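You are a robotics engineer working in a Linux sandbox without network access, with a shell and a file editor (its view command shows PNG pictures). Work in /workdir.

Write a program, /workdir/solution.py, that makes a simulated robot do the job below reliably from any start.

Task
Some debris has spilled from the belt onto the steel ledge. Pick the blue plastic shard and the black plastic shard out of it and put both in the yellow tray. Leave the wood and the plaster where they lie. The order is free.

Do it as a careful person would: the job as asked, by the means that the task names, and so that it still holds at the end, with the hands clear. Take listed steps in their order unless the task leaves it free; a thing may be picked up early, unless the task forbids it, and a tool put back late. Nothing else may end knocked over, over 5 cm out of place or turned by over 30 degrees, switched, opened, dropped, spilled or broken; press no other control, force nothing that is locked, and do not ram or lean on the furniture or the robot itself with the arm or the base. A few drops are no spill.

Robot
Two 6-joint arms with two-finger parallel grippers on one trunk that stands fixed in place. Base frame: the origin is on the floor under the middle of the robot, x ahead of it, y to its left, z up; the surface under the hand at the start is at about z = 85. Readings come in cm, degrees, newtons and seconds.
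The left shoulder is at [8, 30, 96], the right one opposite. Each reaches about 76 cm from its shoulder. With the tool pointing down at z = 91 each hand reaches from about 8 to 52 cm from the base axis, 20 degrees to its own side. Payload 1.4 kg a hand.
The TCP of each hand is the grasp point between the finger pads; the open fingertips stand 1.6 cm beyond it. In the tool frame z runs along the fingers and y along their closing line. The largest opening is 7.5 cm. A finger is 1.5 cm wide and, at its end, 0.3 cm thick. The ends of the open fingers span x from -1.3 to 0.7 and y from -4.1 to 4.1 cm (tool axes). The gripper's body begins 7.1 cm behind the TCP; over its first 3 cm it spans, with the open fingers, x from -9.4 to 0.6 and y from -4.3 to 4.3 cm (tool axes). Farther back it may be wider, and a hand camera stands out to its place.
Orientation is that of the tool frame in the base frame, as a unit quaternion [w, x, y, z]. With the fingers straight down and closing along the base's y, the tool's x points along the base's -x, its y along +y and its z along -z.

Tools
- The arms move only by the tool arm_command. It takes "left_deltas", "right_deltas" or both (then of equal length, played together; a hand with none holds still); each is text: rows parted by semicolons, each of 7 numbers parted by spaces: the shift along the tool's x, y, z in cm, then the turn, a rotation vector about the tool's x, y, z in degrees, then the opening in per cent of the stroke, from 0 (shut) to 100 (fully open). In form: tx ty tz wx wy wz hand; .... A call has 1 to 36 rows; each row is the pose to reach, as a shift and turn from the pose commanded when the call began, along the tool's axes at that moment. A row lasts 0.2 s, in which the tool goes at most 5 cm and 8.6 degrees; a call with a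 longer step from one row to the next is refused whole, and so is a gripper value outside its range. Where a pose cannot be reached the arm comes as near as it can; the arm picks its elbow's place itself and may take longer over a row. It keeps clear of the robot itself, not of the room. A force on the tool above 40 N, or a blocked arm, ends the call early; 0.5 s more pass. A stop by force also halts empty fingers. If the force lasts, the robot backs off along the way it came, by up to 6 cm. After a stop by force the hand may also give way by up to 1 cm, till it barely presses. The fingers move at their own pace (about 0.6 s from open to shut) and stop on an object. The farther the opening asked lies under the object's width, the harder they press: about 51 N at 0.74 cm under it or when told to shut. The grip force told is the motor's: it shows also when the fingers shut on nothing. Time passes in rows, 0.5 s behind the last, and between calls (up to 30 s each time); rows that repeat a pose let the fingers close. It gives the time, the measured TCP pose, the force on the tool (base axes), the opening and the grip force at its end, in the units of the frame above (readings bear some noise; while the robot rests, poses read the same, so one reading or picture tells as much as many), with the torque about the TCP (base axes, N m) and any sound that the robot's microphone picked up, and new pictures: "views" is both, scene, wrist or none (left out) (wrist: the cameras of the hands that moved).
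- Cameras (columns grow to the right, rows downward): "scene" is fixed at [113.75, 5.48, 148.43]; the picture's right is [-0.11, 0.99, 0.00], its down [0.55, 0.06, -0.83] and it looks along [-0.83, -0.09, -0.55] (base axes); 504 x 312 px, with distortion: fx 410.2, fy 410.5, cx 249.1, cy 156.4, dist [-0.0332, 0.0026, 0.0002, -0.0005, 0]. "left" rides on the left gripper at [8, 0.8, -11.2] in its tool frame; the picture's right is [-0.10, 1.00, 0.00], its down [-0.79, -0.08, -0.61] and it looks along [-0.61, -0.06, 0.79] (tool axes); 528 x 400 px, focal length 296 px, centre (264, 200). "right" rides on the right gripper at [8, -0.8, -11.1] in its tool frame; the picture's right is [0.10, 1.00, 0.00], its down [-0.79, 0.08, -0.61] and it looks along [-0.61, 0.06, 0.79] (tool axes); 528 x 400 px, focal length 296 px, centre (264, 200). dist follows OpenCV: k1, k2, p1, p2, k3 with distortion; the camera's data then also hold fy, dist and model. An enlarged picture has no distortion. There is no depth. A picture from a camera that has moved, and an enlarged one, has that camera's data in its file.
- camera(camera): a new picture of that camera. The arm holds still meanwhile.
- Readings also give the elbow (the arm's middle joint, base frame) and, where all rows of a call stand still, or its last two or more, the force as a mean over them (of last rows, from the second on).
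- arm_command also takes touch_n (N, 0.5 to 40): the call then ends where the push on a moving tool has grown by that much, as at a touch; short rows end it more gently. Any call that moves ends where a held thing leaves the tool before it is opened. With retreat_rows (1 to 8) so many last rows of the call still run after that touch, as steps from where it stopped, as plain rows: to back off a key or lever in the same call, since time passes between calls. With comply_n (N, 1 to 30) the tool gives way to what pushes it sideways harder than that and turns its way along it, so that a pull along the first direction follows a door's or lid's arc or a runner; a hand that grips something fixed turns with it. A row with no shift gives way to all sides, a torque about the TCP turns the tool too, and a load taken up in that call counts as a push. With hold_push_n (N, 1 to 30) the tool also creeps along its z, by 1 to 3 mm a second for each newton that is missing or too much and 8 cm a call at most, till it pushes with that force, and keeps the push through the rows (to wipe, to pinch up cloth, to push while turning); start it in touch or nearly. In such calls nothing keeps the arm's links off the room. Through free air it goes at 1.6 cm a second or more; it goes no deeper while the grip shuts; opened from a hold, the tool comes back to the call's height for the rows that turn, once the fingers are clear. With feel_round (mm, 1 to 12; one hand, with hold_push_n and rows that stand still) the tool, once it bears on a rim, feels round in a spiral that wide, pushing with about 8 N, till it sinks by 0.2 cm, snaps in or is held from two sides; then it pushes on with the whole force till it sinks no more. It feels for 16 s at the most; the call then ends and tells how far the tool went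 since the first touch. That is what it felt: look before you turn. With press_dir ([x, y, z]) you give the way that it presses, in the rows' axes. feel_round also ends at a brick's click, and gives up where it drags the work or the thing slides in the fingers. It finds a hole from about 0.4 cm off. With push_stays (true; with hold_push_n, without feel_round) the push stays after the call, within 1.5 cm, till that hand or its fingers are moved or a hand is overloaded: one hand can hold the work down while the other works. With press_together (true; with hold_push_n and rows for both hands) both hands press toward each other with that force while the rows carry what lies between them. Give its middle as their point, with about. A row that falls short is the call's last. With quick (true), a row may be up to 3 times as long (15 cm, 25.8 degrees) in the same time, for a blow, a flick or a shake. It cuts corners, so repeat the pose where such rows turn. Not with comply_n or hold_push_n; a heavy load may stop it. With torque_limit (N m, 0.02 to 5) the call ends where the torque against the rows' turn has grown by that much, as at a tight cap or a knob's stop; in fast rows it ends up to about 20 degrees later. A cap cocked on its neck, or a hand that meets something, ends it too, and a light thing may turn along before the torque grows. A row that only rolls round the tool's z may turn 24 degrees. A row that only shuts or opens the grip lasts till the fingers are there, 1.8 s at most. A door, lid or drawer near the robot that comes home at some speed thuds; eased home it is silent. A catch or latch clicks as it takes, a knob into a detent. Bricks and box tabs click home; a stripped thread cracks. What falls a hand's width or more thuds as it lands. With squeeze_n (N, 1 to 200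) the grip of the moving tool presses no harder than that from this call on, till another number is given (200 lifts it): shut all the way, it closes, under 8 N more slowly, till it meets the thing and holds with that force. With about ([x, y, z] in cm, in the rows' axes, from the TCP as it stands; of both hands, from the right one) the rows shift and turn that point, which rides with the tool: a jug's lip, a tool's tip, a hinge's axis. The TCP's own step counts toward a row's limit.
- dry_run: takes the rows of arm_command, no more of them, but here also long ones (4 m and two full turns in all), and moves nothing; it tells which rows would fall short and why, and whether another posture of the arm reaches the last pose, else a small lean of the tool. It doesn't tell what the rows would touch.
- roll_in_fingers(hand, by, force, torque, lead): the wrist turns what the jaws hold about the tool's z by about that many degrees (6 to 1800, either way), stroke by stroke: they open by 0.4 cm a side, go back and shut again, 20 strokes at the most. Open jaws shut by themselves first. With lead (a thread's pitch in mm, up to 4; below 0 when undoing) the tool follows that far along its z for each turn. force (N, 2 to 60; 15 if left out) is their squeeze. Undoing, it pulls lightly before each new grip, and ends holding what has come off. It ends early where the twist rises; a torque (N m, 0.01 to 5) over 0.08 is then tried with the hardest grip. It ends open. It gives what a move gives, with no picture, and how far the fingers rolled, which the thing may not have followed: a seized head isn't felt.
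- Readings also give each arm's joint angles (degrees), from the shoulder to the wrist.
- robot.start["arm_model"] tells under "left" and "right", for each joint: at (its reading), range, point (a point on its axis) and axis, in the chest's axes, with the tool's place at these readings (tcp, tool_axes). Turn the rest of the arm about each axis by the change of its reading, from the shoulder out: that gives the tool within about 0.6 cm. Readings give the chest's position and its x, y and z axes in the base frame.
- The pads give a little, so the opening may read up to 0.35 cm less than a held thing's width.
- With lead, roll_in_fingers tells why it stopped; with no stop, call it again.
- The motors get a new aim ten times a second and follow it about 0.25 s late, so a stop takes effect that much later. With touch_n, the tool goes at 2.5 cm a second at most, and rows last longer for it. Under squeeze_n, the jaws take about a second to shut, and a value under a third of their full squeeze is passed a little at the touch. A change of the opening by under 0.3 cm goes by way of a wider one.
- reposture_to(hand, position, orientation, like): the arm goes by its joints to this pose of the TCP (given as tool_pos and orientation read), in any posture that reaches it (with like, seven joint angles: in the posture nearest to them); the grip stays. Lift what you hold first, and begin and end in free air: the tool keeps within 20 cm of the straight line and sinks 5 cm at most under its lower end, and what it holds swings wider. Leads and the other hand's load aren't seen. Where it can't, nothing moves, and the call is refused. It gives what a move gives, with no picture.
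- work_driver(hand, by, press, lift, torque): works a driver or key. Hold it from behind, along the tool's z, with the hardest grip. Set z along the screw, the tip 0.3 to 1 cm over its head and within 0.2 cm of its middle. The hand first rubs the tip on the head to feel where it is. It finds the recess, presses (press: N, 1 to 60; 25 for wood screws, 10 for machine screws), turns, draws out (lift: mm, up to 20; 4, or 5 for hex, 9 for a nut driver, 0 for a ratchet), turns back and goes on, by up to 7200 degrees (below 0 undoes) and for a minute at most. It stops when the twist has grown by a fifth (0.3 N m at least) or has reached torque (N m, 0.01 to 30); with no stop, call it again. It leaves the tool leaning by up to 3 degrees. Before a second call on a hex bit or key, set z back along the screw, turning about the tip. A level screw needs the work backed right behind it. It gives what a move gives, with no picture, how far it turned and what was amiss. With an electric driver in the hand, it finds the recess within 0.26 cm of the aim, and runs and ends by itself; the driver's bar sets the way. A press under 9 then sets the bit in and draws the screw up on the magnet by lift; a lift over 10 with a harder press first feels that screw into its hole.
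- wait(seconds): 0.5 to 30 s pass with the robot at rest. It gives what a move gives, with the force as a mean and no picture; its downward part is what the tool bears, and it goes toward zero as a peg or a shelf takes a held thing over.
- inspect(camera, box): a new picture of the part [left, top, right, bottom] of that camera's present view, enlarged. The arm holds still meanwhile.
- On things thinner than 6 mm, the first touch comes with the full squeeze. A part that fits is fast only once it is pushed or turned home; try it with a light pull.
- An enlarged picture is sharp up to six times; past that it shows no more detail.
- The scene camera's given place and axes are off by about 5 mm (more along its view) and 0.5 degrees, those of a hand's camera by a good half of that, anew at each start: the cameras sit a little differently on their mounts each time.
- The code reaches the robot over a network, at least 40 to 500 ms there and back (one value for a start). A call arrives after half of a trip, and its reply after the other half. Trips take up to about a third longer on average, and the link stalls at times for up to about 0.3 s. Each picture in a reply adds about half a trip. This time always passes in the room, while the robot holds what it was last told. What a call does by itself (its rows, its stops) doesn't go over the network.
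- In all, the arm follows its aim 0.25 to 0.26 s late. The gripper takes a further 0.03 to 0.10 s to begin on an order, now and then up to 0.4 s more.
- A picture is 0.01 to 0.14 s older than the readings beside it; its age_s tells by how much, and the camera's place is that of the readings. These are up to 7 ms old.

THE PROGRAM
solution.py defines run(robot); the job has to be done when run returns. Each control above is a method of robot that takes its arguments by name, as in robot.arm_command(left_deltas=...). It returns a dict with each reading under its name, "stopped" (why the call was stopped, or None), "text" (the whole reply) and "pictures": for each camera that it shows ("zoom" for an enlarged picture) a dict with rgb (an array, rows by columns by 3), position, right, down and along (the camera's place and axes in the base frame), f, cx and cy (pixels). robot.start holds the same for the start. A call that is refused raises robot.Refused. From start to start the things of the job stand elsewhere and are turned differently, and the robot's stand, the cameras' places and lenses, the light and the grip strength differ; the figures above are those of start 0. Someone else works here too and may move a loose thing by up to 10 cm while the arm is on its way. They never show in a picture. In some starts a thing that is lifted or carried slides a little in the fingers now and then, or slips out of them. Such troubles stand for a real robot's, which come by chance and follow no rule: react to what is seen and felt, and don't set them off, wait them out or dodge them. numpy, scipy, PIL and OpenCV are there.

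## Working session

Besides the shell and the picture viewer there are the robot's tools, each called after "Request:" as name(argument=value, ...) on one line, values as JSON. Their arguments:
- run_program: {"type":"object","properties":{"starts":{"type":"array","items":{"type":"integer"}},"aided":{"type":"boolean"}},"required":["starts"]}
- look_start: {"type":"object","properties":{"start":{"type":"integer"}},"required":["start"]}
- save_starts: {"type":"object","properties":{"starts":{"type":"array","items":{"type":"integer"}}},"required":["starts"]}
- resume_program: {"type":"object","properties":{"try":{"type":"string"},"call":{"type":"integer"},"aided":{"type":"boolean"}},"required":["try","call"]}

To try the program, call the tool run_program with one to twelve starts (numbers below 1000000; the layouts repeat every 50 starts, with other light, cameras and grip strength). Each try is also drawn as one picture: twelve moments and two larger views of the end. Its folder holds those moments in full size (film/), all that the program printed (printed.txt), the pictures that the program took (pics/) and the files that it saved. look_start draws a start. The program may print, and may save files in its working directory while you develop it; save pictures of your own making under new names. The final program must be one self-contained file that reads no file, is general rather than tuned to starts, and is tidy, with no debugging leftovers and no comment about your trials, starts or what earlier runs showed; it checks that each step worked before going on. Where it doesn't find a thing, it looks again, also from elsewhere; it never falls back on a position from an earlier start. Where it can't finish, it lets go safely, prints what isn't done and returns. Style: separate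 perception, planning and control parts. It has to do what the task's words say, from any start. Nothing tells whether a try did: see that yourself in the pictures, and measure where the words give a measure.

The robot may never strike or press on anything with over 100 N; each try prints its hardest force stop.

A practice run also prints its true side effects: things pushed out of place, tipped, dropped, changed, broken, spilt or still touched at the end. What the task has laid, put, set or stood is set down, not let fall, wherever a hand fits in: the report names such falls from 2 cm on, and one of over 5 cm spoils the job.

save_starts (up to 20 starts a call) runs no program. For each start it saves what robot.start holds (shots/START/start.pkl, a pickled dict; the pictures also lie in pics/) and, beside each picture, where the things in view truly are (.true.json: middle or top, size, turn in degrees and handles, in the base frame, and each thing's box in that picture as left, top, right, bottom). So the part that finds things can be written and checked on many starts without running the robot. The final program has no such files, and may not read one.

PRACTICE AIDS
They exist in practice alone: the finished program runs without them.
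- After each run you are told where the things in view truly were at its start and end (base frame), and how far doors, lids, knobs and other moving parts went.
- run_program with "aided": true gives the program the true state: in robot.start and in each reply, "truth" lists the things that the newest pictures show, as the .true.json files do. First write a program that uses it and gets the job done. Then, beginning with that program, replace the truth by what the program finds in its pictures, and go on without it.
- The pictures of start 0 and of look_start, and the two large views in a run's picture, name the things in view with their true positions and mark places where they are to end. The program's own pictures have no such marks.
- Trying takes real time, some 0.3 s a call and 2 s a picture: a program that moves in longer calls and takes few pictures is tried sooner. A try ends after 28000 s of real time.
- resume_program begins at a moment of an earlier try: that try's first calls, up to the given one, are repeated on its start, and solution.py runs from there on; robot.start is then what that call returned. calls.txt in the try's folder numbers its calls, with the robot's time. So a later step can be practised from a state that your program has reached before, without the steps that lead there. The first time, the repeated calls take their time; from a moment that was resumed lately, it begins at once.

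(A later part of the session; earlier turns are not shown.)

```bash
cd /workdir && python3 dev/rl.py 008_start10 -q | cut -c1-200; cp dev/m1.png dev/m2.png; python3 dev/rl.py 008_start8 -q | cut -c1-200
```

```text
   leads [array([ 45. , -21.3])] 9
   leads [array([59.9, 28.4])] 6
   study black (array([ 44.83, -21.35]), array([4.2, 1.8]), 0.8, False)
   GRASP [ 45.06 -21.55  85.  ] yaw -24 pitch 0 w 4.2 cost 2.5 state [45.9  2.7 90.7  2.6 -0.2  0.9 -0.  -0.1  0.2 -0.1 -0.6 -0.2  0.4  0.3  0.1]
   refind (array([0.25, 0.06]), -0.7)
   refind (array([ 0.06, -0.08]), -1.0)
   refind (array([-0.06,  0.08]), 2.4)
27 78s set_fingers<grip r tip [ 45.52 -21.42  85.01] lag [0.25 0.05 0.6 ] [ 0.4 -0.8 -0.2] w 4.25 F 3.3    blue[60.4, 26.7, 85.1]-62 tray[45.9, 2.3, 88.7]-90 black[44.6, -21.5, 85.4]68 wood[61.1, 24.7
35 96s set_fingers<set_down<put_in_ r tip [39.41 -4.53 85.89] lag [-0.05  0.2   1.15] [ 0.2 -0.6 -0. ] w 5.24 F 0.1    black[38.8, -5.0, 85.8]99
   study black (array([38.82, -4.47]), array([4.3, 2. ]), 1.1, False)
   study blue (array([60.21, 28.1 ]), array([6.6, 3.3]), 1.6, True)
   GRASP [61.12 25.52 85.3 ] yaw -45 pitch 30 w 1.24 cost 5.7 state [46.   2.6 90.5  2.1 -0.4  0.7 -0.   0.1  0.   0.1 -0.4 -0.1  0.3  0.3  0.2]
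   refind (array([0.05, 0.23]), 0.1)
   refind (array([ 0.08, -0.03]), -0.3)
   refind (array([0.1 , 0.23]), 0.1)
   refind (array([0.11, 0.18]), 0.1)
63 153s set_fingers<grip l tip [61.51 25.9  85.46] lag [ 0.13 -0.24  0.55] [-0.2 -0.7 -0.1] w 1.31 F 1.7    blue[60.8, 26.4, 85.1]-62 wood[61.5, 24.6, 85.5]-69
71 164s set_fingers<set_down<move_wo l tip [59.89 23.92 85.24] lag [ 0.08  0.1  -0.33] [0.1 0.2 0.2] w 2.34 F -0.8    blue[60.8, 26.5, 85.1]-62 wood[59.9, 22.9, 85.2]-69
   study blue (array([60.83, 27.47]), array([7.7, 3.3]), 0.8, False)
   GRASP [60.73 27.41 85.  ] yaw -60 pitch 30 w 3.27 cost 6.0 state [46.1  2.6 90.3  1.8 -0.4  0.7  0.   0.3 -0.1  0.1 -0.3  0.1  0.4  0.2  0.2]
   refind (array([-0.03,  0.52]), -0.4)
   refind (array([-0.22,  0.13]), 0.0)
   refind (array([ 0.07, -0.22]), 0.2)
91 205s set_fingers<grip l tip [60.71 28.09 85.06] lag [-0.01 -0.14  0.05] [-0.3  0.1 -0. ] w 0.0 F 0.3    blue[61.0, 26.5, 85.1]-61
   ('print', 'blue shard: the fingers hold nothing')
   study blue (array([61.16, 27.43]), array([7.8, 3.3]), 1.0, False)
   GRASP [60.84 27.84 85.  ] yaw -60 pitch 30 w 3.22 cost 6.2 state [46.1  2.6 90.2  1.6 -0.6  0.6  0.   0.4 -0.2  0.1 -0.3  0.2  0.3  0.2  0.2]
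   refind (array([-0.19,  0.67]), -0.5)
   refind (array([-0.06, -0.05]), -0.1)
   refind (array([-0.02, -0.12]), -0.0)
109 244s set_fingers<grip l tip [60.8  28.6  85.07] lag [ 0.06 -0.12 -0.25] [-0.2  0.1  0. ] w 0.01 F 0.8    blue[60.7, 26.3, 85.1]-59
   ('print', 'blue shard: the fingers hold nothing')
   study blue (array([60.82, 27.18]), array([7.8, 3.3]), 1.1, False)
   GRASP [60.49 27.59 85.  ] yaw -60 pitch 30 w 3.2 cost 6.0 state [46.1  2.6 90.2  1.5 -0.8  0.6  0.   0.5 -0.3  0.1 -0.3  0.2  0.4  0.2  0.2]
   refind (array([-0.17,  0.43]), -0.3)
   refind (array([-0.08, -0.07]), -0.2)
   refind (array([-0.02, -0.05]), 0.0)
124 279s set_fingers<grip l tip [60.47 28.03 85.25] lag [-0.08 -0.1   0.16] [-0.1  0.1 -0.1] w 0.0 F 0.7    blue[60.6, 26.3, 85.1]-59
   ('print', 'blue shard: the fingers hold nothing')
   study blue (array([60.95, 27.06]), array([7.7, 3.3]), 1.0, False)
   GRASP [60.38 27.92 85.  ] yaw -54 pitch 24 w 3.22 cost 5.7 state [46.2  2.6 90.2  1.5 -0.8  0.5  0.1  0.5 -0.3  0.1 -0.3  0.2  0.4  0.2  0.2]
   refind (array([-0.21,  0.51]), -0.6)
   refind (array([-0.18,  0.12]), -0.0)
   refind (array([-0.16,  0.06]), -0.0)
145 322s set_fingers<grip l tip [60.24 28.53 85.14] lag [-0.   -0.03 -0.3 ] [-0.5  0.3 -0. ] w 0.01 F 0.8    blue[60.8, 26.4, 85.1]-59
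   ('print', 'blue shard: the fingers hold nothing')
   study blue (array([61.13, 27.2 ]), array([7.7, 3.3]), 1.1, False)
   GRASP [60.8  27.61 85.  ] yaw -60 pitch 30 w 3.16 cost 6.0 state [46.2  2.6 90.2  1.5 -0.9  0.5  0.1  0.6 -0.4  0.1 -0.3  0.2  0.4  0.2  0.2]
   refind (array([-0.25,  0.55]), -0.4)
   refind (array([-0.04,  0.09]), -0.1)
   refind (array([-0.02, -0.14]), 0.1)
162 361s set_fingers<grip l tip [60.81 28.25 85.15] lag [-0.02 -0.11 -0.23] [-0.5  0.3 -0.2] w 0.0 F 2.5    blue[60.8, 26.3, 85.1]-59
   ('print', 'blue shard: the fingers hold nothing')
   study blue (array([61.12, 27.18]), array([7.7, 3.3]), 1.1, False)
   GRASP [60.79 27.58 85.  ] yaw -60 pitch 30 w 3.18 cost 6.0 state [46.2  2.6 90.2  1.4 -0.9  0.5  0.1  0.6 -0.4  0.1 -0.3  0.2  0.4  0.3  0.2]
   refind (array([-0.27,  0.79]), -0.7)
   refind (array([-0.11, -0.07]), -0.1)
   refind (array([-0.01, -0.04]), -0.1)
178 397s set_fingers<grip l tip [60.6  28.46 85.34] lag [-0.12  0.05 -0.36] [-0.4  0.5  0.1] w 0.0 F 0.9    blue[63.9, 21.8, 85.1]-53
   ('print', 'blue shard: the fingers hold nothing')
   study blue (array([64.38, 22.68]), array([7.7, 3.4]), 2.6, False)
   GRASP [64.63 22.2  85.  ] yaw -48 pitch 40 w 3.41 cost 27.1 state [46.2  2.7 90.2  1.3 -1.   0.5  0.1  0.7 -0.4  0.1 -0.3  0.3  0.4  0.3  0.2]
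   refind (array([-0.32,  0.27]), -1.7)
   refind (array([ 0.02, -0.06]), -0.0)
   refind (array([-0.07,  0.02]), 0.2)
200 450s set_fingers<grip l tip [64.69 22.4  85.07] lag [ 0.27 -0.01  0.72] [-0.6 -0.6  0.1] w 3.36 F 2.0    blue[64.1, 22.1, 85.2]-52
209 470s set_fingers<set_down<put_in_ l tip [48.65 -1.23 85.29] lag [ 0.24 -0.22  0.54] [-1.  -0.4 -0.2] w 4.37 F 0.3    blue[48.2, -0.6, 85.5]-70
   study black (array([39.05, -4.56]), array([4.3, 2. ]), 0.9, False)
   study blue (array([48.57,  0.38]), array([7.8, 3.3]), 1.0, False)
   ('print', 'the black shard lies in the tray')
   ('print', 'the blue shard lies in the tray')
   ('cpu', 114.158947446)
   leads [array([ 49.1, -22.3])] 9
   leads [array([47.2, 25.3])] 8
   study black (array([ 49.24, -22.57]), array([4.4, 1.7]), 0.7, False)
   GRASP [ 49.75 -22.87  85.  ] yaw -36 pitch 8 w 1.81 cost 1.4 state [52.3  0.2 89.6  0.4 -0.9  5.7  0.2 -0.2  0.3 -6.4  0.1 -2.4  0.   0.4  0.5]
   refind (array([ 0.21, -0.03]), 0.3)
   refind (array([-0.46,  0.78]), -2.3)
   refind (array([ 0.22, -0.54]), 3.2)
31 82s set_fingers<grip r tip [ 49.56 -22.19  85.19] lag [-0.05 -0.09  0.13] [-0.   0.3 -0.1] w 1.58 F 1.1    blue[46.8, 24.1, 85.1]-43 tray[52.0, 0.0, 88.7]-90 black[49.1, -22.4, 85.5]-33 wood[48.1, 
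39 102s set_fingers<set_down<put_in_ r tip [46.02 -7.08 86.31] lag [0.28 0.   1.88] [ 0.6 -1.6 -0.1] w 2.58 F 5.4    tray[51.9, 0.2, 88.7]-90 black[45.4, -6.7, 85.8]34
   study black (array([45.83, -6.51]), array([4.7, 1.7]), 1.2, False)
   study blue (array([46.84, 24.89]), array([8. , 3.5]), 0.9, True)
   GRASP [48.25 22.94 85.3 ] yaw -30 pitch 30 w 1.3 cost 4.6 state [52.3  0.2 89.6  0.3 -1.   5.8  0.2 -0.2  0.4 -5.9 -0.  -2.7 -0.   0.6  0.7]
   refind (array([ 0.58, -0.18]), -0.9)
   refind (array([0. , 0.1]), -0.1)
   refind (array([ 1.06, -0.31]), 0.2)
   refind (array([ 0.08, -0.25]), -0.2)
   refind (array([ 0.05, -0.05]), -0.1)
   refind (array([-0.06,  0.08]), 0.1)
   ('print', 'blue shard: the fingers do not come down beside it')
   study blue (array([46.56, 24.79]), array([7.8, 3.4]), 0.7, True)
   GRASP [47.86 22.9  85.3 ] yaw -5 pitch 8 w 1.44 cost 3.9 state [52.3  0.2 89.6  0.5 -1.3  5.8  0.2 -0.2  0.2 -5.9 -0.1 -2.7 -0.   0.5  0.7]
   refind (array([ 0.91, -0.17]), -0.5)
   refind (array([-0.02,  0.05]), -0.1)
   refind (array([0.1, 0.2]), 1.4)
   refind (array([0.04, 0.13]), 0.3)
115 234s set_fingers<grip l tip [49.2  23.2  85.25] lag [0.18 0.12 0.35] [ 0.3 -0.7 -0.1] w 0.01 F 2.4    blue[47.0, 23.6, 85.1]-41 wood[46.3, 23.8, 85.5]-12
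   ('print', 'blue shard: the fingers hold nothing')
   study blue (array([46.97, 24.34]), array([7.9, 3.4]), 0.8, True)
   GRASP [46.2  24.16 85.3 ] yaw 5 pitch 0 w 1.27 cost 0.2 state [52.3  0.2 89.6  0.6 -1.5  5.8  0.2 -0.2  0.2 -5.9 -0.1 -2.7 -0.   0.5  0.7]
   refind (array([ 0.5 , -0.01]), -0.5)
   refind (array([0.07, 0.05]), 0.1)
   refind (array([-0.13,  0.03]), -0.1)
131 264s set_fingers<grip l tip [46.79 24.33 85.59] lag [0.16 0.28 0.94] [ 0.4 -1.1  0. ] w 1.24 F 3.2    blue[47.0, 23.3, 85.1]-41 wood[46.0, 24.1, 85.5]-12
142 279s set_fingers<set_down<move_wo l tip [43.98 23.18 85.56] lag [ 0.18 -0.03  0.46] [-0.4 -0.4  0.4] w 2.28 F 0.2    blue[46.9, 23.6, 85.2]-41 wood[43.2, 23.1, 85.2]-12
   study blue (array([46.66, 24.21]), array([7.9, 3.5]), 1.2, False)
   GRASP [46.58 24.1  85.  ] yaw -36 pitch 30 w 3.58 cost 7.1 state [52.3  0.2 89.6  0.7 -1.7  5.8  0.2 -0.2  0.2 -5.9 -0.1 -2.7 -0.   0.5  0.7]
   refind (array([ 0.78, -0.1 ]), -0.2)
   refind (array([-0.02,  0.  ]), -0.0)
   refind (array([ 0.73, -0.58]), -0.1)
   refind (array([-0.08,  0.02]), 0.1)
170 332s set_fingers<grip l tip [48.76 23.32 84.52] lag [0.64 0.03 0.85] [-0.2 -1.6 -0.1] w 2.74 F 2.5    blue[47.0, 24.1, 85.2]-46 tilt1
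180 354s set_fingers<set_down<put_in_ l tip [54.76 -0.13 84.59] lag [ 0.31 -0.32  0.86] [-0.9 -1.1  0.1] w 3.7 F 0.9    blue[53.4, 2.2, 85.5]-72
   study black (array([46.  , -6.96]), array([4.4, 1.9]), 0.8, False)
   study blue (array([55.27,  1.67]), array([8.2, 3.5]), 1.4, False)
   ('print', 'the black shard lies in the tray')
   ('print', 'the blue shard lies in the tray')
   ('cpu', 63.78978368399999)
```

View /workdir/runs/008_start8/film.png

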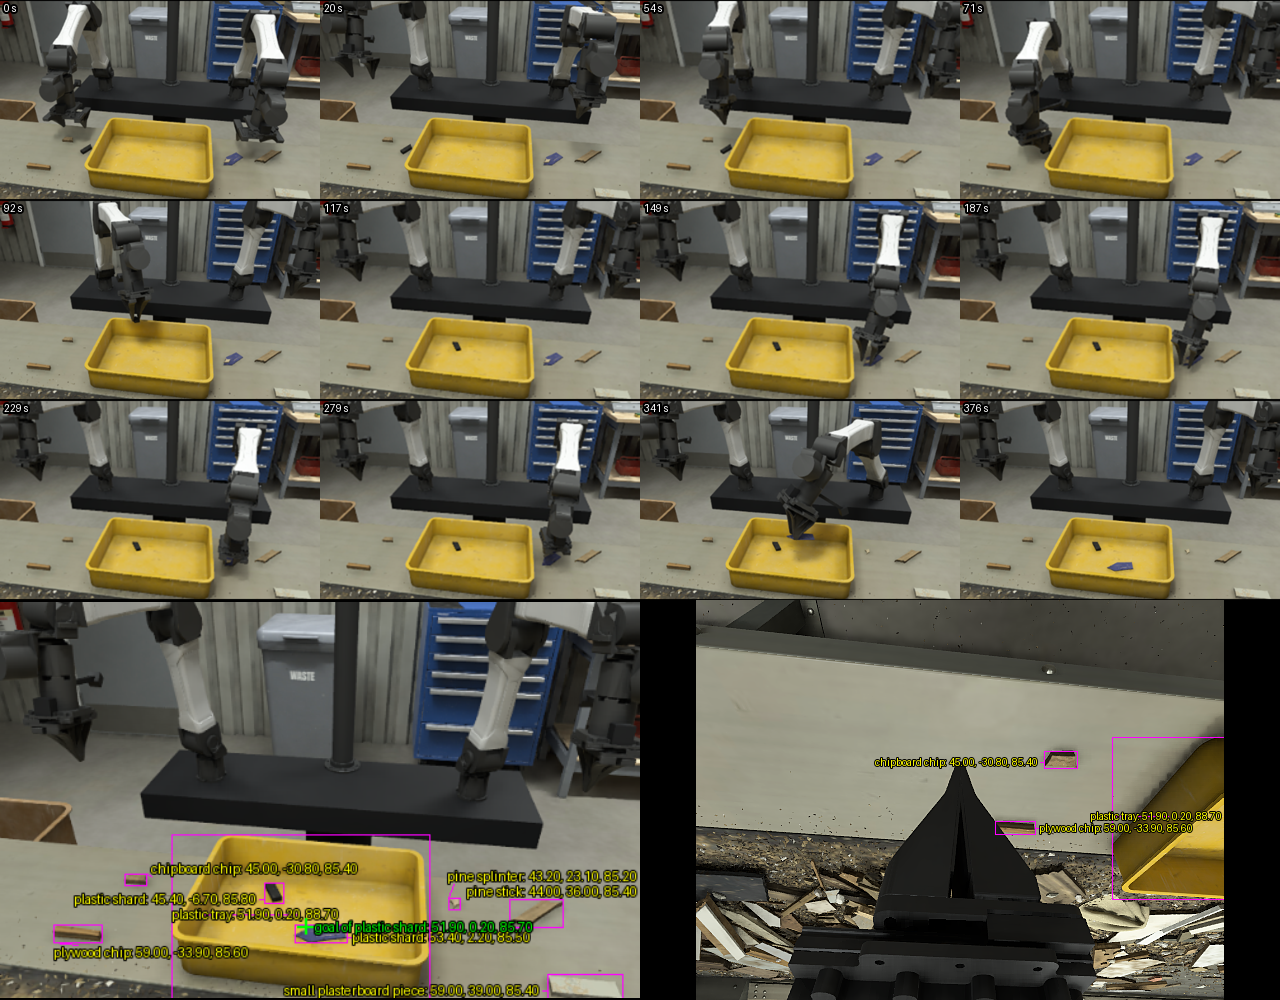

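```bash
cd /workdir && ls src dev runs && wc -l src/* && cat src/00_head* src/10_geometry*
```

```text
dev:
a1.py
a2.py
a3.py
ba.py
build.sh
ed.py
errs.pkl
explib.py
kin.py
lib.py
logm.py
m1.png
m2.png
montage.py
rect.py
rl.py
rows.pkl
t1.py
t2.py
t3.py
t4.py
t5.py
t6.py
t7.py
t8.py
t9.py
wrap.py

runs:
002_start1
003_start1
004_start14
004_start2
004_start4
004_start8
005_start1
006_start14
006_start2
006_start8
007_start2
008_start10
008_start4
008_start8

src:
00_head.py
10_geometry.py
20_picture.py
30_tray.py
35_shards.py
38_eyes.py
40_plan.py
50_control.py
60_job.py
   49 src/00_head.py
  243 src/10_geometry.py
  144 src/20_picture.py
  127 src/30_tray.py
  186 src/35_shards.py
   60 src/38_eyes.py
  249 src/40_plan.py
  129 src/50_control.py
  217 src/60_job.py
 1404 total
"""Sort the blue and the black plastic shard from the ledge into the yellow tray.

The file has four parts: geometry, perception, planning and control. The job itself stands at
the end. Lengths are in cm and angles in degrees, in the base frame unless said otherwise.

The hands sit several degrees off their readings, so the tray's outline serves to calibrate them,
each grasp is steered by the hand's own camera, and heights are found by touch. Wood that lies on
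a shard is first set down just beside it.
"""
from dataclasses import dataclass, replace
from functools import cached_property, lru_cache
from itertools import cycle, pairwise, product

import cv2
import numpy as np
from scipy.optimize import least_squares
from scipy.sparse.csgraph import dijkstra
from scipy.spatial.transform import Rotation

LEDGE_Z = 85.0
WORK_AREA = np.array([[24.0, -62.0], [76.0, 62.0]])     # corners of the searched region
TRAY_RIM = np.array([17.2, 12.65])                      # half length and half width
TRAY_CORNER, TRAY_HEIGHT, TRAY_WALL = 2.8, 7.6, 1.2     # the wall includes its flange
TRAY_FLOOR_Z = LEDGE_Z + 0.3
WOOD_THICKNESS = 0.4
DEBRIS_HEIGHT = 1.3
STROKE = 7.5
TIP = np.array([0.1, 0.0, 1.6])                         # between the fingertips (tool frame)
TIP_HALF_WIDTH, TIP_THICKNESS = 0.55, 0.3
SIDES = {"left": 1, "right": -1}
UP = np.array([0.0, 0.0, 1.0])


@dataclass(frozen=True)
class Kind:
    """A shard's colour and rough size."""
    colour: str
    length: float
    width: float
    thickness: float


SHARDS = (Kind("black", 4.2, 1.7, 0.9), Kind("blue", 7.4, 3.3, 0.3))


class Setback(Exception):
    """A step did not work; the job may go on after a fresh look."""


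# ================================================================================== geometry

def unit(vectors):
    return vectors / np.linalg.norm(vectors, axis=-1, keepdims=True)


def turn(vector):
    """Rotation matrices of rotation vectors."""
    vector = np.radians(vector)
    angle = np.linalg.norm(vector, axis=-1)[..., None, None] + 1e-12
    skew = np.cross(np.eye(3), vector[..., None, :]) / angle
    return np.eye(3) + np.sin(angle) * skew + (1 - np.cos(angle)) * skew @ skew


def turn_vector(matrix):
    return Rotation.from_matrix(matrix).as_rotvec(degrees=True)


def spin(angle):
    """Rotation matrix in the plane."""
    c, s = np.cos(np.radians(angle)), np.sin(np.radians(angle))
    return np.array([[c, -s], [s, c]])


def at_height(points, z):
    points = np.asarray(points, float)
    return np.concatenate([points[..., :2], np.full(points.shape[:-1] + (1,), z)], axis=-1)


def circle(middle, radius):
    """Points on the ledge round a place."""
    return at_height([middle[:2] + radius * spin(angle)[0] for angle in range(0, 360, 30)], LEDGE_Z)


@lru_cache(maxsize=None)
def tool_axes(yaw, pitch):
    """Fingers down, leant by pitch about their level closing line, then turned by yaw."""
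    return turn([0, 0, yaw]) @ turn([0, -pitch, 0]) @ np.diag([-1.0, 1.0, -1.0])


def hull(points):
    points = np.asarray(points, float)
    return points[cv2.convexHull(np.float32(points), returnPoints=False)[:, 0]]


def area(polygon):
    return cv2.contourArea(np.float32(polygon))


def centroid(polygon):
    m = cv2.moments(np.float32(polygon))
    return np.array([m["m10"], m["m01"]]) / m["m00"] if m["m00"] else polygon.mean(axis=0)


def extent(polygon):
    """Length and width of the smallest rectangle round a polygon."""
    return sorted(cv2.minAreaRect(np.float32(polygon))[1], reverse=True)


def polygon_distance(polygon, points):
    """Distance of points from a convex polygon made by hull(); below zero inside."""
    edges = np.roll(polygon, -1, axis=0) - polygon
    offsets = points[..., None, :2] - polygon
    share = np.clip((offsets * edges).sum(-1) / ((edges ** 2).sum(-1) + 1e-12), 0, 1)
    distance = np.linalg.norm(offsets - share[..., None] * edges, axis=-1).min(-1)
    inside = (edges[:, 0] * offsets[..., 1] - edges[:, 1] * offsets[..., 0] >= 0).all(-1)
    return np.where(inside, -distance, distance)


def box_distance(points, half, corner):
    """Distance of points from a centred rectangle with round corners; below zero inside."""
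    x, y = np.moveaxis(np.abs(points) - half + corner, -1, 0)
    return np.hypot(np.maximum(x, 0), np.maximum(y, 0)) + np.minimum(np.maximum(x, y), 0) - corner


def toe(axes):
    """The point between the fingertips that comes down first when the tool has these axes."""
    return TIP + [TIP_HALF_WIDTH * np.clip(-4 * axes[2, 0], -1, 1), 0, 0]


@dataclass(frozen=True)
class Pose:
    """Place and axes (as columns) of the tool."""
    position: np.ndarray
    axes: np.ndarray

    @staticmethod
    def with_tip(tip, axes):
        return Pose(tip - axes @ toe(axes), axes)

    @property
    def tip(self):
        return self.place(toe(self.axes))

    def shifted(self, shift):
        return Pose(self.position + shift, self.axes)

    def place(self, points):
        return self.position + points @ self.axes.T

    def local(self, points):
        return (points - self.position) @ self.axes


@dataclass(frozen=True)
class Tray:
    centre: np.ndarray
    yaw: float

    def local(self, points):
        return (points[..., :2] - self.centre) @ spin(self.yaw)

    def offset(self, other):
        """How far the rim lies from that of another estimate of the tray, at most."""
        return np.abs(self.outside(other.solids()[1])).max()

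    def outside(self, points):
        """Level distance from the rim; below zero over the tray."""
        return box_distance(self.local(points), TRAY_RIM, TRAY_CORNER)

    def inside(self, points):
        """Level distance from the walls, for points over the tray's floor."""
        return -self.outside(points) - TRAY_WALL

    def clearance(self, points):
        """Distance of points in space from the walls; below zero within them."""
        beside = np.abs(self.outside(points) + TRAY_WALL / 2) - TRAY_WALL / 2
        above = points[..., 2] - LEDGE_Z - TRAY_HEIGHT
        return np.where((beside > 0) & (above > 0), np.hypot(beside, above),
                        np.maximum(beside, above))

    def solids(self):
        """Body and flange, each as points on a convex surface."""
        def ring(inset, height):
            angles = np.radians(np.arange(0, 360, 90)[:, None] + np.linspace(0, 90, 7))
            arcs = np.stack([np.cos(angles), np.sin(angles)], axis=-1)
            arcs = np.sign(arcs[:, 3:4]) * (TRAY_RIM - TRAY_CORNER) + (TRAY_CORNER - inset) * arcs
            sides = np.linspace(arcs[:, -1], np.roll(arcs[:, 0], -1, axis=0), 7)
            flat = np.r_[arcs.reshape(-1, 2), sides[1:-1].reshape(-1, 2)]
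            return at_height(flat @ spin(self.yaw).T + self.centre, LEDGE_Z + height)

        return (np.r_[ring(1.3, 0), ring(0.65, 0.7), ring(0.55, TRAY_HEIGHT - 0.3)],
                np.r_[ring(0, TRAY_HEIGHT - 0.4), ring(0, TRAY_HEIGHT)])


def hand_parts(opening):
    """The hand as convex parts, each given by a lower and an upper rectangle (tool frame)."""
    def rectangle(z, x0, x1, y0, y1):
        return [[x0, y0, z], [x1, y0, z], [x1, y1, z], [x0, y1, z]]

    profile = [(1.6, -0.45, 0.3), (-1.4, -2.9, 0.85), (-4.1, -6.5, 1.75), (-5.3, -9.8, 2.1),
               (-7.3, -9.8, 2.4)]               # z, back edge and thickness of a finger
    parts = []
    for side in (1, -1):
        cuts = [rectangle(z, back, 0.65, side * opening / 2, side * (opening / 2 + thick))
                for z, back, thick in profile]
        parts += zip(cuts, cuts[1:])
    for low, high, *bounds in [(-6.5, -11.2, -9.8, 0.65, -4.4, 4.4),        # body
                               (-11.2, -24.0, -9.4, 0.6, -4.4, 4.4),        # wrist
                               (-9.5, -12.9, 6.3, 9.7, -2.2, 2.2),          # camera
                               (-10.7, -11.9, 0.6, 6.3, -1.2, 1.2)]:        # its stalk
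        parts.append((rectangle(low, *bounds), rectangle(high, *bounds)))
    return np.array(parts, float)


@lru_cache
def hand_points(opening):
    """Points along all the edges of the hand's parts (tool frame)."""
    parts = hand_parts(opening)
    starts = np.concatenate([parts, parts[:, :1]], axis=1).reshape(-1, 3)
    ends = np.concatenate([np.roll(parts, 1, axis=2), parts[:, 1:]], axis=1).reshape(-1, 3)
    points = [np.linspace(a, b, int(np.linalg.norm(b - a)) + 2) for a, b in zip(starts, ends)]
    return np.unique(np.concatenate(points).round(2), axis=0)


class Chain:
    """Kinematics of one arm; each method works on many postures at once.

    The true hand differs from its reading by `error`: turns about the three wrist axes, taken
    through the TCP, and a shift.
    """

    def __init__(self, start, hand):
        model = start["arm_model"][hand]
        origin = np.array(start["chest position"], float)
        chest = np.array(start["chest axes"], float).T
        limits = np.array(model["range"], float)
        self.live = limits[:, 1] > limits[:, 0]
        self.low, self.high = limits[self.live].T
        self.home = np.array(model["at"], float)[self.live]
        self.points = origin + np.array(model["point"], float)[self.live] @ chest.T
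        self.axes = unit(np.array(model["axis"], float)[self.live] @ chest.T)
        self.tcp = origin + chest @ model["tcp"]
        self.frame = turn(turn_vector(chest @ np.array(model["tool_axes"], float).T))
        self.error = np.zeros(6)

    def as_read(self, angles):
        """The tool's place and axes as they would read, and the joints' places and axes."""
        rotation = np.tile(np.eye(3), (len(angles), 1, 1))
        shift = np.zeros((len(angles), 3))
        points, axes = [], []
        for k, (point, axis) in enumerate(zip(self.points, self.axes)):
            points.append(shift + rotation @ point)
            axes.append(rotation @ axis)
            rotation = rotation @ turn(np.outer(angles[:, k] - self.home[k], axis))
            shift = points[-1] - rotation @ point
        return (shift + rotation @ self.tcp, rotation @ self.frame,
                np.stack(points, 1), np.stack(axes, 1))

    def forward(self, angles):
        """As as_read, with the tool's true place and axes."""
        place, frame, points, axes = self.as_read(angles)
        return place + self.error[3:], turn(self.error[:3] @ axes[:, 3:]) @ frame, points, axes

    def true_pose(self, reading, angles):
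        """The true pose of a tool whose pose and joint angles read so."""
        hinges = self.as_read(angles[None])[3][0, 3:]
        return Pose(reading.position + self.error[3:], turn(self.error[:3] @ hinges) @ reading.axes)

    def inverse(self, poses):
        """Joint angles, and the degrees left to the nearest limit (-1: out of reach)."""
        places = np.array([p.position for p in poses])
        frames = np.array([p.axes for p in poses])
        angles = np.tile([0.0, 40.0, 70.0, 50.0, 90.0, 0.0], (len(poses), 1))
        busy = np.arange(len(poses))
        for _ in range(16):
            place, frame, points, axes = self.forward(angles[busy])
            miss = np.c_[places[busy] - place, 10 * np.cross(frame, frames[busy], axis=1).sum(2)]
            gain = np.concatenate([np.cross(axes, place[:, None] - points), 20 * axes], axis=2)
            damped = gain @ gain.transpose(0, 2, 1) + 0.5 * np.eye(6)
            step = np.degrees(np.linalg.solve(damped, gain @ miss[..., None])[..., 0])
            step *= np.minimum(1, 30 / (np.abs(step).max(axis=1, keepdims=True) + 1e-9))
            angles[busy] = np.clip(angles[busy] + step, self.low, self.high)
            busy = busy[np.linalg.norm(miss, axis=1) > 0.2]
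            if not len(busy):
                break
        place, frame, _, _ = self.forward(angles)
        miss = np.linalg.norm(places - place, axis=1) + 10 * np.abs(frames - frame).max(axis=(1, 2))
        room = np.minimum(angles - self.low, self.high - angles)
        room[:, 2] /= 4                         # a nearly straight elbow gives little reach
        return angles, np.where(miss < 0.06, room.min(axis=1), -1.0)
```

```bash
cd /workdir && cat src/50_control* src/60_job*
```

```text
# =================================================================================== control

HOVER = 1.5
SLACK = 1.0             # friction swallows this much of a move that reverses the one before


class Arm:
    """Moves one arm. `aim` is its commanded pose and `load` what it holds (tool frame)."""

    def __init__(self, robot, hand):
        self.robot, self.hand = robot, hand
        self.chain = Chain(robot.start, hand)
        self.reply = robot.start
        self.aim = tool_reading(self.reply, hand)
        self.opening = min(self.width, STROKE)
        self.load = None

    @property
    def width(self):
        return self.reply[f"{self.hand}_width"]

    @property
    def angles(self):
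        return joint_reading(self.reply, self.hand)[self.chain.live]

    @property
    def pose(self):
        return self.chain.true_pose(tool_reading(self.reply, self.hand), self.angles)

    @property
    def points(self):
        """The outer points of the hand and its load (tool frame)."""
        points = hand_points(round(max(self.width, self.opening), 1))
        return points if self.load is None else np.r_[points, self.load]

    def play(self, aims, **options):
        """Commands these poses one after the other, and gives the last reply."""
        for first in range(0, len(aims), 36):
            batch = aims[first:first + 36]
            rows = [np.r_[self.aim.local(aim.position), turn_vector(self.aim.axes.T @ aim.axes),
                          100 * self.opening / STROKE] for aim in batch]
            text = ";".join(" ".join(f"{number:.3f}" for number in row) for row in rows)
            try:
                self.reply = self.robot.arm_command(**{f"{self.hand}_deltas": text}, **options)
            except self.robot.Refused as refusal:
                raise Setback(f"a move was refused: {refusal}") from refusal
            cut_short = self.reply["stopped"] or "out of reach" in self.reply["text"]
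            self.aim = tool_reading(self.reply, self.hand) if cut_short else batch[-1]
            if self.reply["stopped"]:
                raise Setback(f"a move was stopped: {self.reply['stopped']}")
        return self.reply

    def rest(self, views):
        return self.play([self.aim], views=views)

    def enlarge(self, picture, points):
        """Has the part of the hand's picture taken anew that shows these points."""
        pixels, size = picture.project(points), np.array(picture.rgb.shape[1::-1])
        box = np.clip([pixels.min(axis=0), pixels.max(axis=0)], 0, size)
        return self.robot.inspect(camera=self.hand, box=[int(edge) for edge in box.ravel()])

    def follow(self, corners):
        """Goes through these joint angles, evenly from one to the next."""
        aims = []
        for a, b in pairwise(corners):
            places = self.chain.as_read(np.linspace(a, b, 10))[0]
            length = np.linalg.norm(np.diff(places, axis=0), axis=1).sum()
            rows = int(max(length / 2.0, np.linalg.norm(b - a) / 4.5)) + 1
            steps = np.r_[np.linspace(a, b, rows + 1)[1:], [b]]
            aims += [Pose(*pair) for pair in zip(*self.chain.as_read(steps)[:2])]
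        self.play(aims)

    def shift(self, shift, rotation=np.zeros(3), step=1.0):
        """Moves the fingertips in a straight line, and turns the hand about them."""
        tip = self.aim.tip
        rows = int(max(np.linalg.norm(shift) / step, np.linalg.norm(rotation) / 3)) + 1
        self.play([Pose.with_tip(tip + share * shift, turn(share * rotation) @ self.aim.axes)
                   for share in np.r_[np.linspace(0, 1, rows + 1)[1:], 1]])

    def steer(self, target):
        """Works against the joints' friction till the fingertips stand at or over the target."""
        for attempt in range(6):
            miss = target.tip - self.pose.tip
            miss[2] = min(miss[2], 0) if attempt == 0 else 0
            rotation = turn_vector(target.axes @ self.pose.axes.T)
            if np.linalg.norm(miss) < 0.12 and np.linalg.norm(rotation) < 0.8:
                return
            if np.linalg.norm(miss[:2]) > 5 or np.linalg.norm(rotation) > 15:
                raise Setback("the hand did not get to its place")
            self.shift(miss, rotation)

    def lift(self, height):
        self.shift((height + SLACK) * UP)

    def touch_down(self, expected):
        """Lowers the hand till it rests lightly on something, and gives the fingertips' height."""
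        self.shift(min(expected - 0.1 - self.pose.tip[2], -SLACK) * UP, step=0.5)
        for _ in range(7):
            before = self.pose.tip[2]
            self.shift(-0.5 * UP, step=0.3)
            if before - self.pose.tip[2] < 0.15:
                self.shift(0.5 * UP)
                return self.pose.tip[2]
        raise Setback("the fingers found no ground")

    def set_fingers(self, opening, **options):
        self.opening = float(np.clip(opening, 0, STROKE))
        self.play([self.aim] * 3, **options)

    def grip(self, outline, force):
        """Closes on a thing whose outline (base frame) lies at the fingertips."""
        self.load = self.pose.local(at_height(outline, self.pose.tip[2]))
        self.set_fingers(0, squeeze_n=force)
        self.check_hold()

    def check_hold(self):
        if self.width < 0.4:
            self.load = None
            raise Setback("the fingers hold nothing")

    def set_down(self, level):
        """Lowers the load on to the ground, lets it go and draws back."""
        self.touch_down(level)
        self.check_hold()
        self.load = None
        self.set_fingers(self.width + 1.0)
        self.lift(ABOVE)


# ======================================================================================= job

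SHARD_SQUEEZE, WOOD_SQUEEZE = 22, 10
TRIES = 14              # steps, good or bad, that may be spent on one shard


class Job:
    def __init__(self, robot):
        self.arms = {hand: Arm(robot, hand) for hand in SIDES}
        self.eyes = Eyes({hand: arm.chain for hand, arm in self.arms.items()})
        self.eyes.pictures({**robot.start, "pictures": {"scene": robot.start["pictures"]["scene"]}},
                           calibrate=True)
        self.busy = set(SIDES)                          # hands that are not parked
        self.surveys = cycle(SURVEYS)
        self.leads = {kind: [] for kind in SHARDS}      # where to look next, likeliest first
        self.laid = {}                                  # outlines of the shards in the tray
        self.confirmed = set()                          # seen there since the last one was laid
        self.picked_at = None

    def run(self):
        steps = dict.fromkeys(SHARDS, 0)
        while due := [k for k in SHARDS if k not in self.confirmed and steps[k] < TRIES]:
            kind = min(due, key=lambda k: steps[k] // 4)
            steps[kind] += 1
            try:
                self.advance(kind)
            except Setback as setback:
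                print(f"{kind.colour} shard: {setback}")
                self.free_hands()
        for arm in self.arms.values():
            try:
                self.park(arm)
            except Setback as setback:
                print(f"not done: the {arm.hand} hand is not parked, as {setback}")
        for kind in SHARDS:
            print(f"the {kind.colour} shard lies in the tray" if kind in self.confirmed
                  else f"not done: the {kind.colour} shard was not seen in the tray")

    def advance(self, kind):
        """Looks at a shard and takes the next step that its state calls for."""
        arm, shard = self.locate(kind)
        if self.eyes.tray is None:
            self.leads[kind] = []
            raise Setback("the tray has not been found")
        if self.eyes.tray.inside(shard.middle) > 0:
            self.laid[kind] = shard.outline
            self.confirmed.add(kind)
        elif shard.wood is not None:
            self.move_wood_off(arm, shard)
        else:
            self.put_in_tray(arm, shard)

    # ------------------------------------------------------------------------------ moving about

    def planner(self, arm):
        return Planner(arm.chain, self.eyes.tray)

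    def go(self, arm, goal):
        park = station(arm.hand, *PARK)
        arm.follow(self.planner(arm).route(arm.angles, goal, arm.points, park))
        if arm.load is not None:
            arm.check_hold()

    def park(self, arm):
        if arm.hand in self.busy:
            self.go(arm, station(arm.hand, *PARK))
            self.busy.remove(arm.hand)

    def engage(self, hand):
        """Gives the arm of this hand, with the other one out of its way."""
        for other in self.busy - {hand}:
            self.park(self.arms[other])
        self.busy.add(hand)
        return self.arms[hand]

    def free_hands(self):
        """After a setback: puts back what is still held, and lifts the hands off the ground."""
        for hand in self.busy:
            arm = self.arms[hand]
            try:
                if arm.load is not None:
                    arm.check_hold()
                    self.go(arm, self.picked_at.shifted(ABOVE * UP))
                    arm.set_down(self.picked_at.tip[2])
            except Setback as setback:
                print(f"{hand} hand: {setback}")
            try:
                if arm.pose.tip[2] < LEDGE_Z + ABOVE - 1:
                    arm.lift(ABOVE)
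            except Setback as setback:
                print(f"{hand} hand: {setback}")

    # ----------------------------------------------------------------------------------- looking

    def look_from(self, arm, pose):
        """Pictures by the scene camera and by the hand, whose fingers are shut for it."""
        arm.opening = 0
        self.go(arm, pose)
        return self.eyes.pictures(arm.rest("both"), calibrate=True)

    def survey(self):
        """Looks over the ledge with each hand, from other places each time, and notes leads."""
        stations, pictures = next(self.surveys), []
        for hand in SIDES:
            arm = self.engage(hand)
            for numbers in stations:
                for pose in self.planner(arm).raised(station(hand, *numbers))[:1]:
                    pictures += self.look_from(arm, pose).values()
        for kind in SHARDS:
            found = [shard for picture in pictures
                     for shard in find_shards(picture, kind, WORK_AREA, LEDGE_Z, 0.1)]
            self.leads[kind] = best_supported(found)

    def locate(self, kind):
        """A close look at a shard, and the arm that took it."""
        if not self.leads[kind]:
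            self.survey()
        while self.leads[kind]:
            place = self.leads[kind].pop(0)
            near_middle = abs(place[1]) < 8 and len(self.busy) == 1
            arm = self.engage(min(self.busy) if near_middle else "left" if place[1] > 0 else "right")
            if (shard := self.examine(arm, kind, place)) is not None:
                self.leads[kind].insert(0, shard.middle)
                return arm, shard
        raise Setback("it is not to be seen")

    def examine(self, arm, kind, place):
        """The shard near this place, seen from close by and from another side if need be."""
        for yaws in ((-60, -30, 0, 30, 60), (-90, -60, 0), (0, 60, 90)):
            for view in self.planner(arm).views(at_height(place, LEDGE_Z), yaws)[:1]:
                picture = self.look_from(arm, view)[arm.hand]
                for shard in find_shards(picture, kind, around(place, 15), LEDGE_Z, 0.05)[:1]:
                    if np.linalg.norm(shard.middle - place) < 3:
                        zoom = arm.enlarge(picture, circle(shard.middle, kind.length / 2 + 2.5))
                        return study(picture, self.eyes.enlarged(arm.reply, arm.hand, zoom), shard)
                    place = shard.middle
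        return None

    def track(self, arm, shard, target, calibrate=False):
        """Finds the shard between the fingers again, and moves the target along with it."""
        tray = self.eyes.tray
        picture = self.eyes.pictures(arm.rest("both" if calibrate else "wrist"), calibrate)[arm.hand]
        if self.eyes.tray.offset(tray) > 1.2:
            raise Setback("the tray has been moved")
        move = refind(picture, shard)
        if move is None:
            raise Setback("it is no longer where it was")
        return shard.moved(move), target.shifted(at_height(move(target.tip[:2]) - target.tip[:2], 0))

    # ---------------------------------------------------------------------------------- handling

    def home_in(self, arm, shard, grasp):
        """Sets the open fingertips down as planned. Gives the shard as seen from there."""
        target, margin = grasp.pose, (grasp.opening - grasp.width) / 2
        arm.opening = grasp.opening
        self.go(arm, target.shifted(ABOVE * UP))
        shard, target = self.track(arm, shard, target, calibrate=True)
        arm.steer(target.shifted(ABOVE * UP))
        arm.steer(target.shifted(HOVER * UP))
        shard, target = self.track(arm, shard, target)
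        for _ in range(4):
            arm.steer(target.shifted(HOVER * UP))
            rise = arm.touch_down(target.tip[2]) - target.tip[2]
            shard, target = self.track(arm, replace(shard, level=shard.level + rise),
                                       target.shifted(rise * UP))
            along, across = np.abs((arm.pose.tip - target.tip)[:2] @ spin(grasp.yaw))
            if across < margin - 0.35 and along < margin - 0.3:
                self.picked_at = arm.pose
                return shard
            arm.lift(HOVER)
        raise Setback("the fingers do not come down beside it")

    def move_wood_off(self, arm, shard):
        """Lifts the wood off the shard and lays it just beside it, unturned."""
        planner = self.planner(arm)
        plans = ((grasp, planner.wood_rest(shard, grasp)) for grasp in planner.wood_grasps(shard)[:8])
        grasp, aside = next((plan for plan in plans if plan[1] is not None), (None, None))
        if grasp is None:
            raise Setback("there is no way to take the wood off it")
        shard = self.home_in(arm, shard, grasp)
        arm.grip(shard.wood, WOOD_SQUEEZE)
        arm.lift(1.0)
        arm.steer(self.picked_at.shifted(at_height(aside, HOVER)))
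        arm.set_down(shard.level)

    def put_in_tray(self, arm, shard):
        kind = shard.kind
        self.laid.pop(kind, None)
        grasps = self.planner(arm).shard_grasps(shard)
        if not grasps:
            raise Setback("there is no way to grasp it")
        shard = self.home_in(arm, shard, grasps[0])
        arm.grip(shard.outline, SHARD_SQUEEZE)
        try:
            arm.lift(ABOVE)
            place = self.tray_place(arm, grasps[0])
            for _ in range(3):
                tray = self.eyes.tray
                self.go(arm, self.planner(arm).raised(place)[0])
                self.eyes.pictures(arm.rest("both"), calibrate=True)
                if self.eyes.tray.offset(tray) < 1.2:
                    break
                place = self.tray_place(arm, grasps[0])
            self.go(arm, place.shifted(ABOVE * UP))
            self.laid[kind] = place.place(arm.load)[:, :2]
            self.confirmed.clear()
            arm.set_down(place.tip[2])
        finally:
            self.leads[kind] = [arm.pose.tip[:2], shard.middle]

    def tray_place(self, arm, grasp):
        others = np.concatenate([np.zeros((0, 2)), *self.laid.values()])
        return self.planner(arm).tray_place(grasp, arm.load, others)


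def run(robot):
    Job(robot).run()
```

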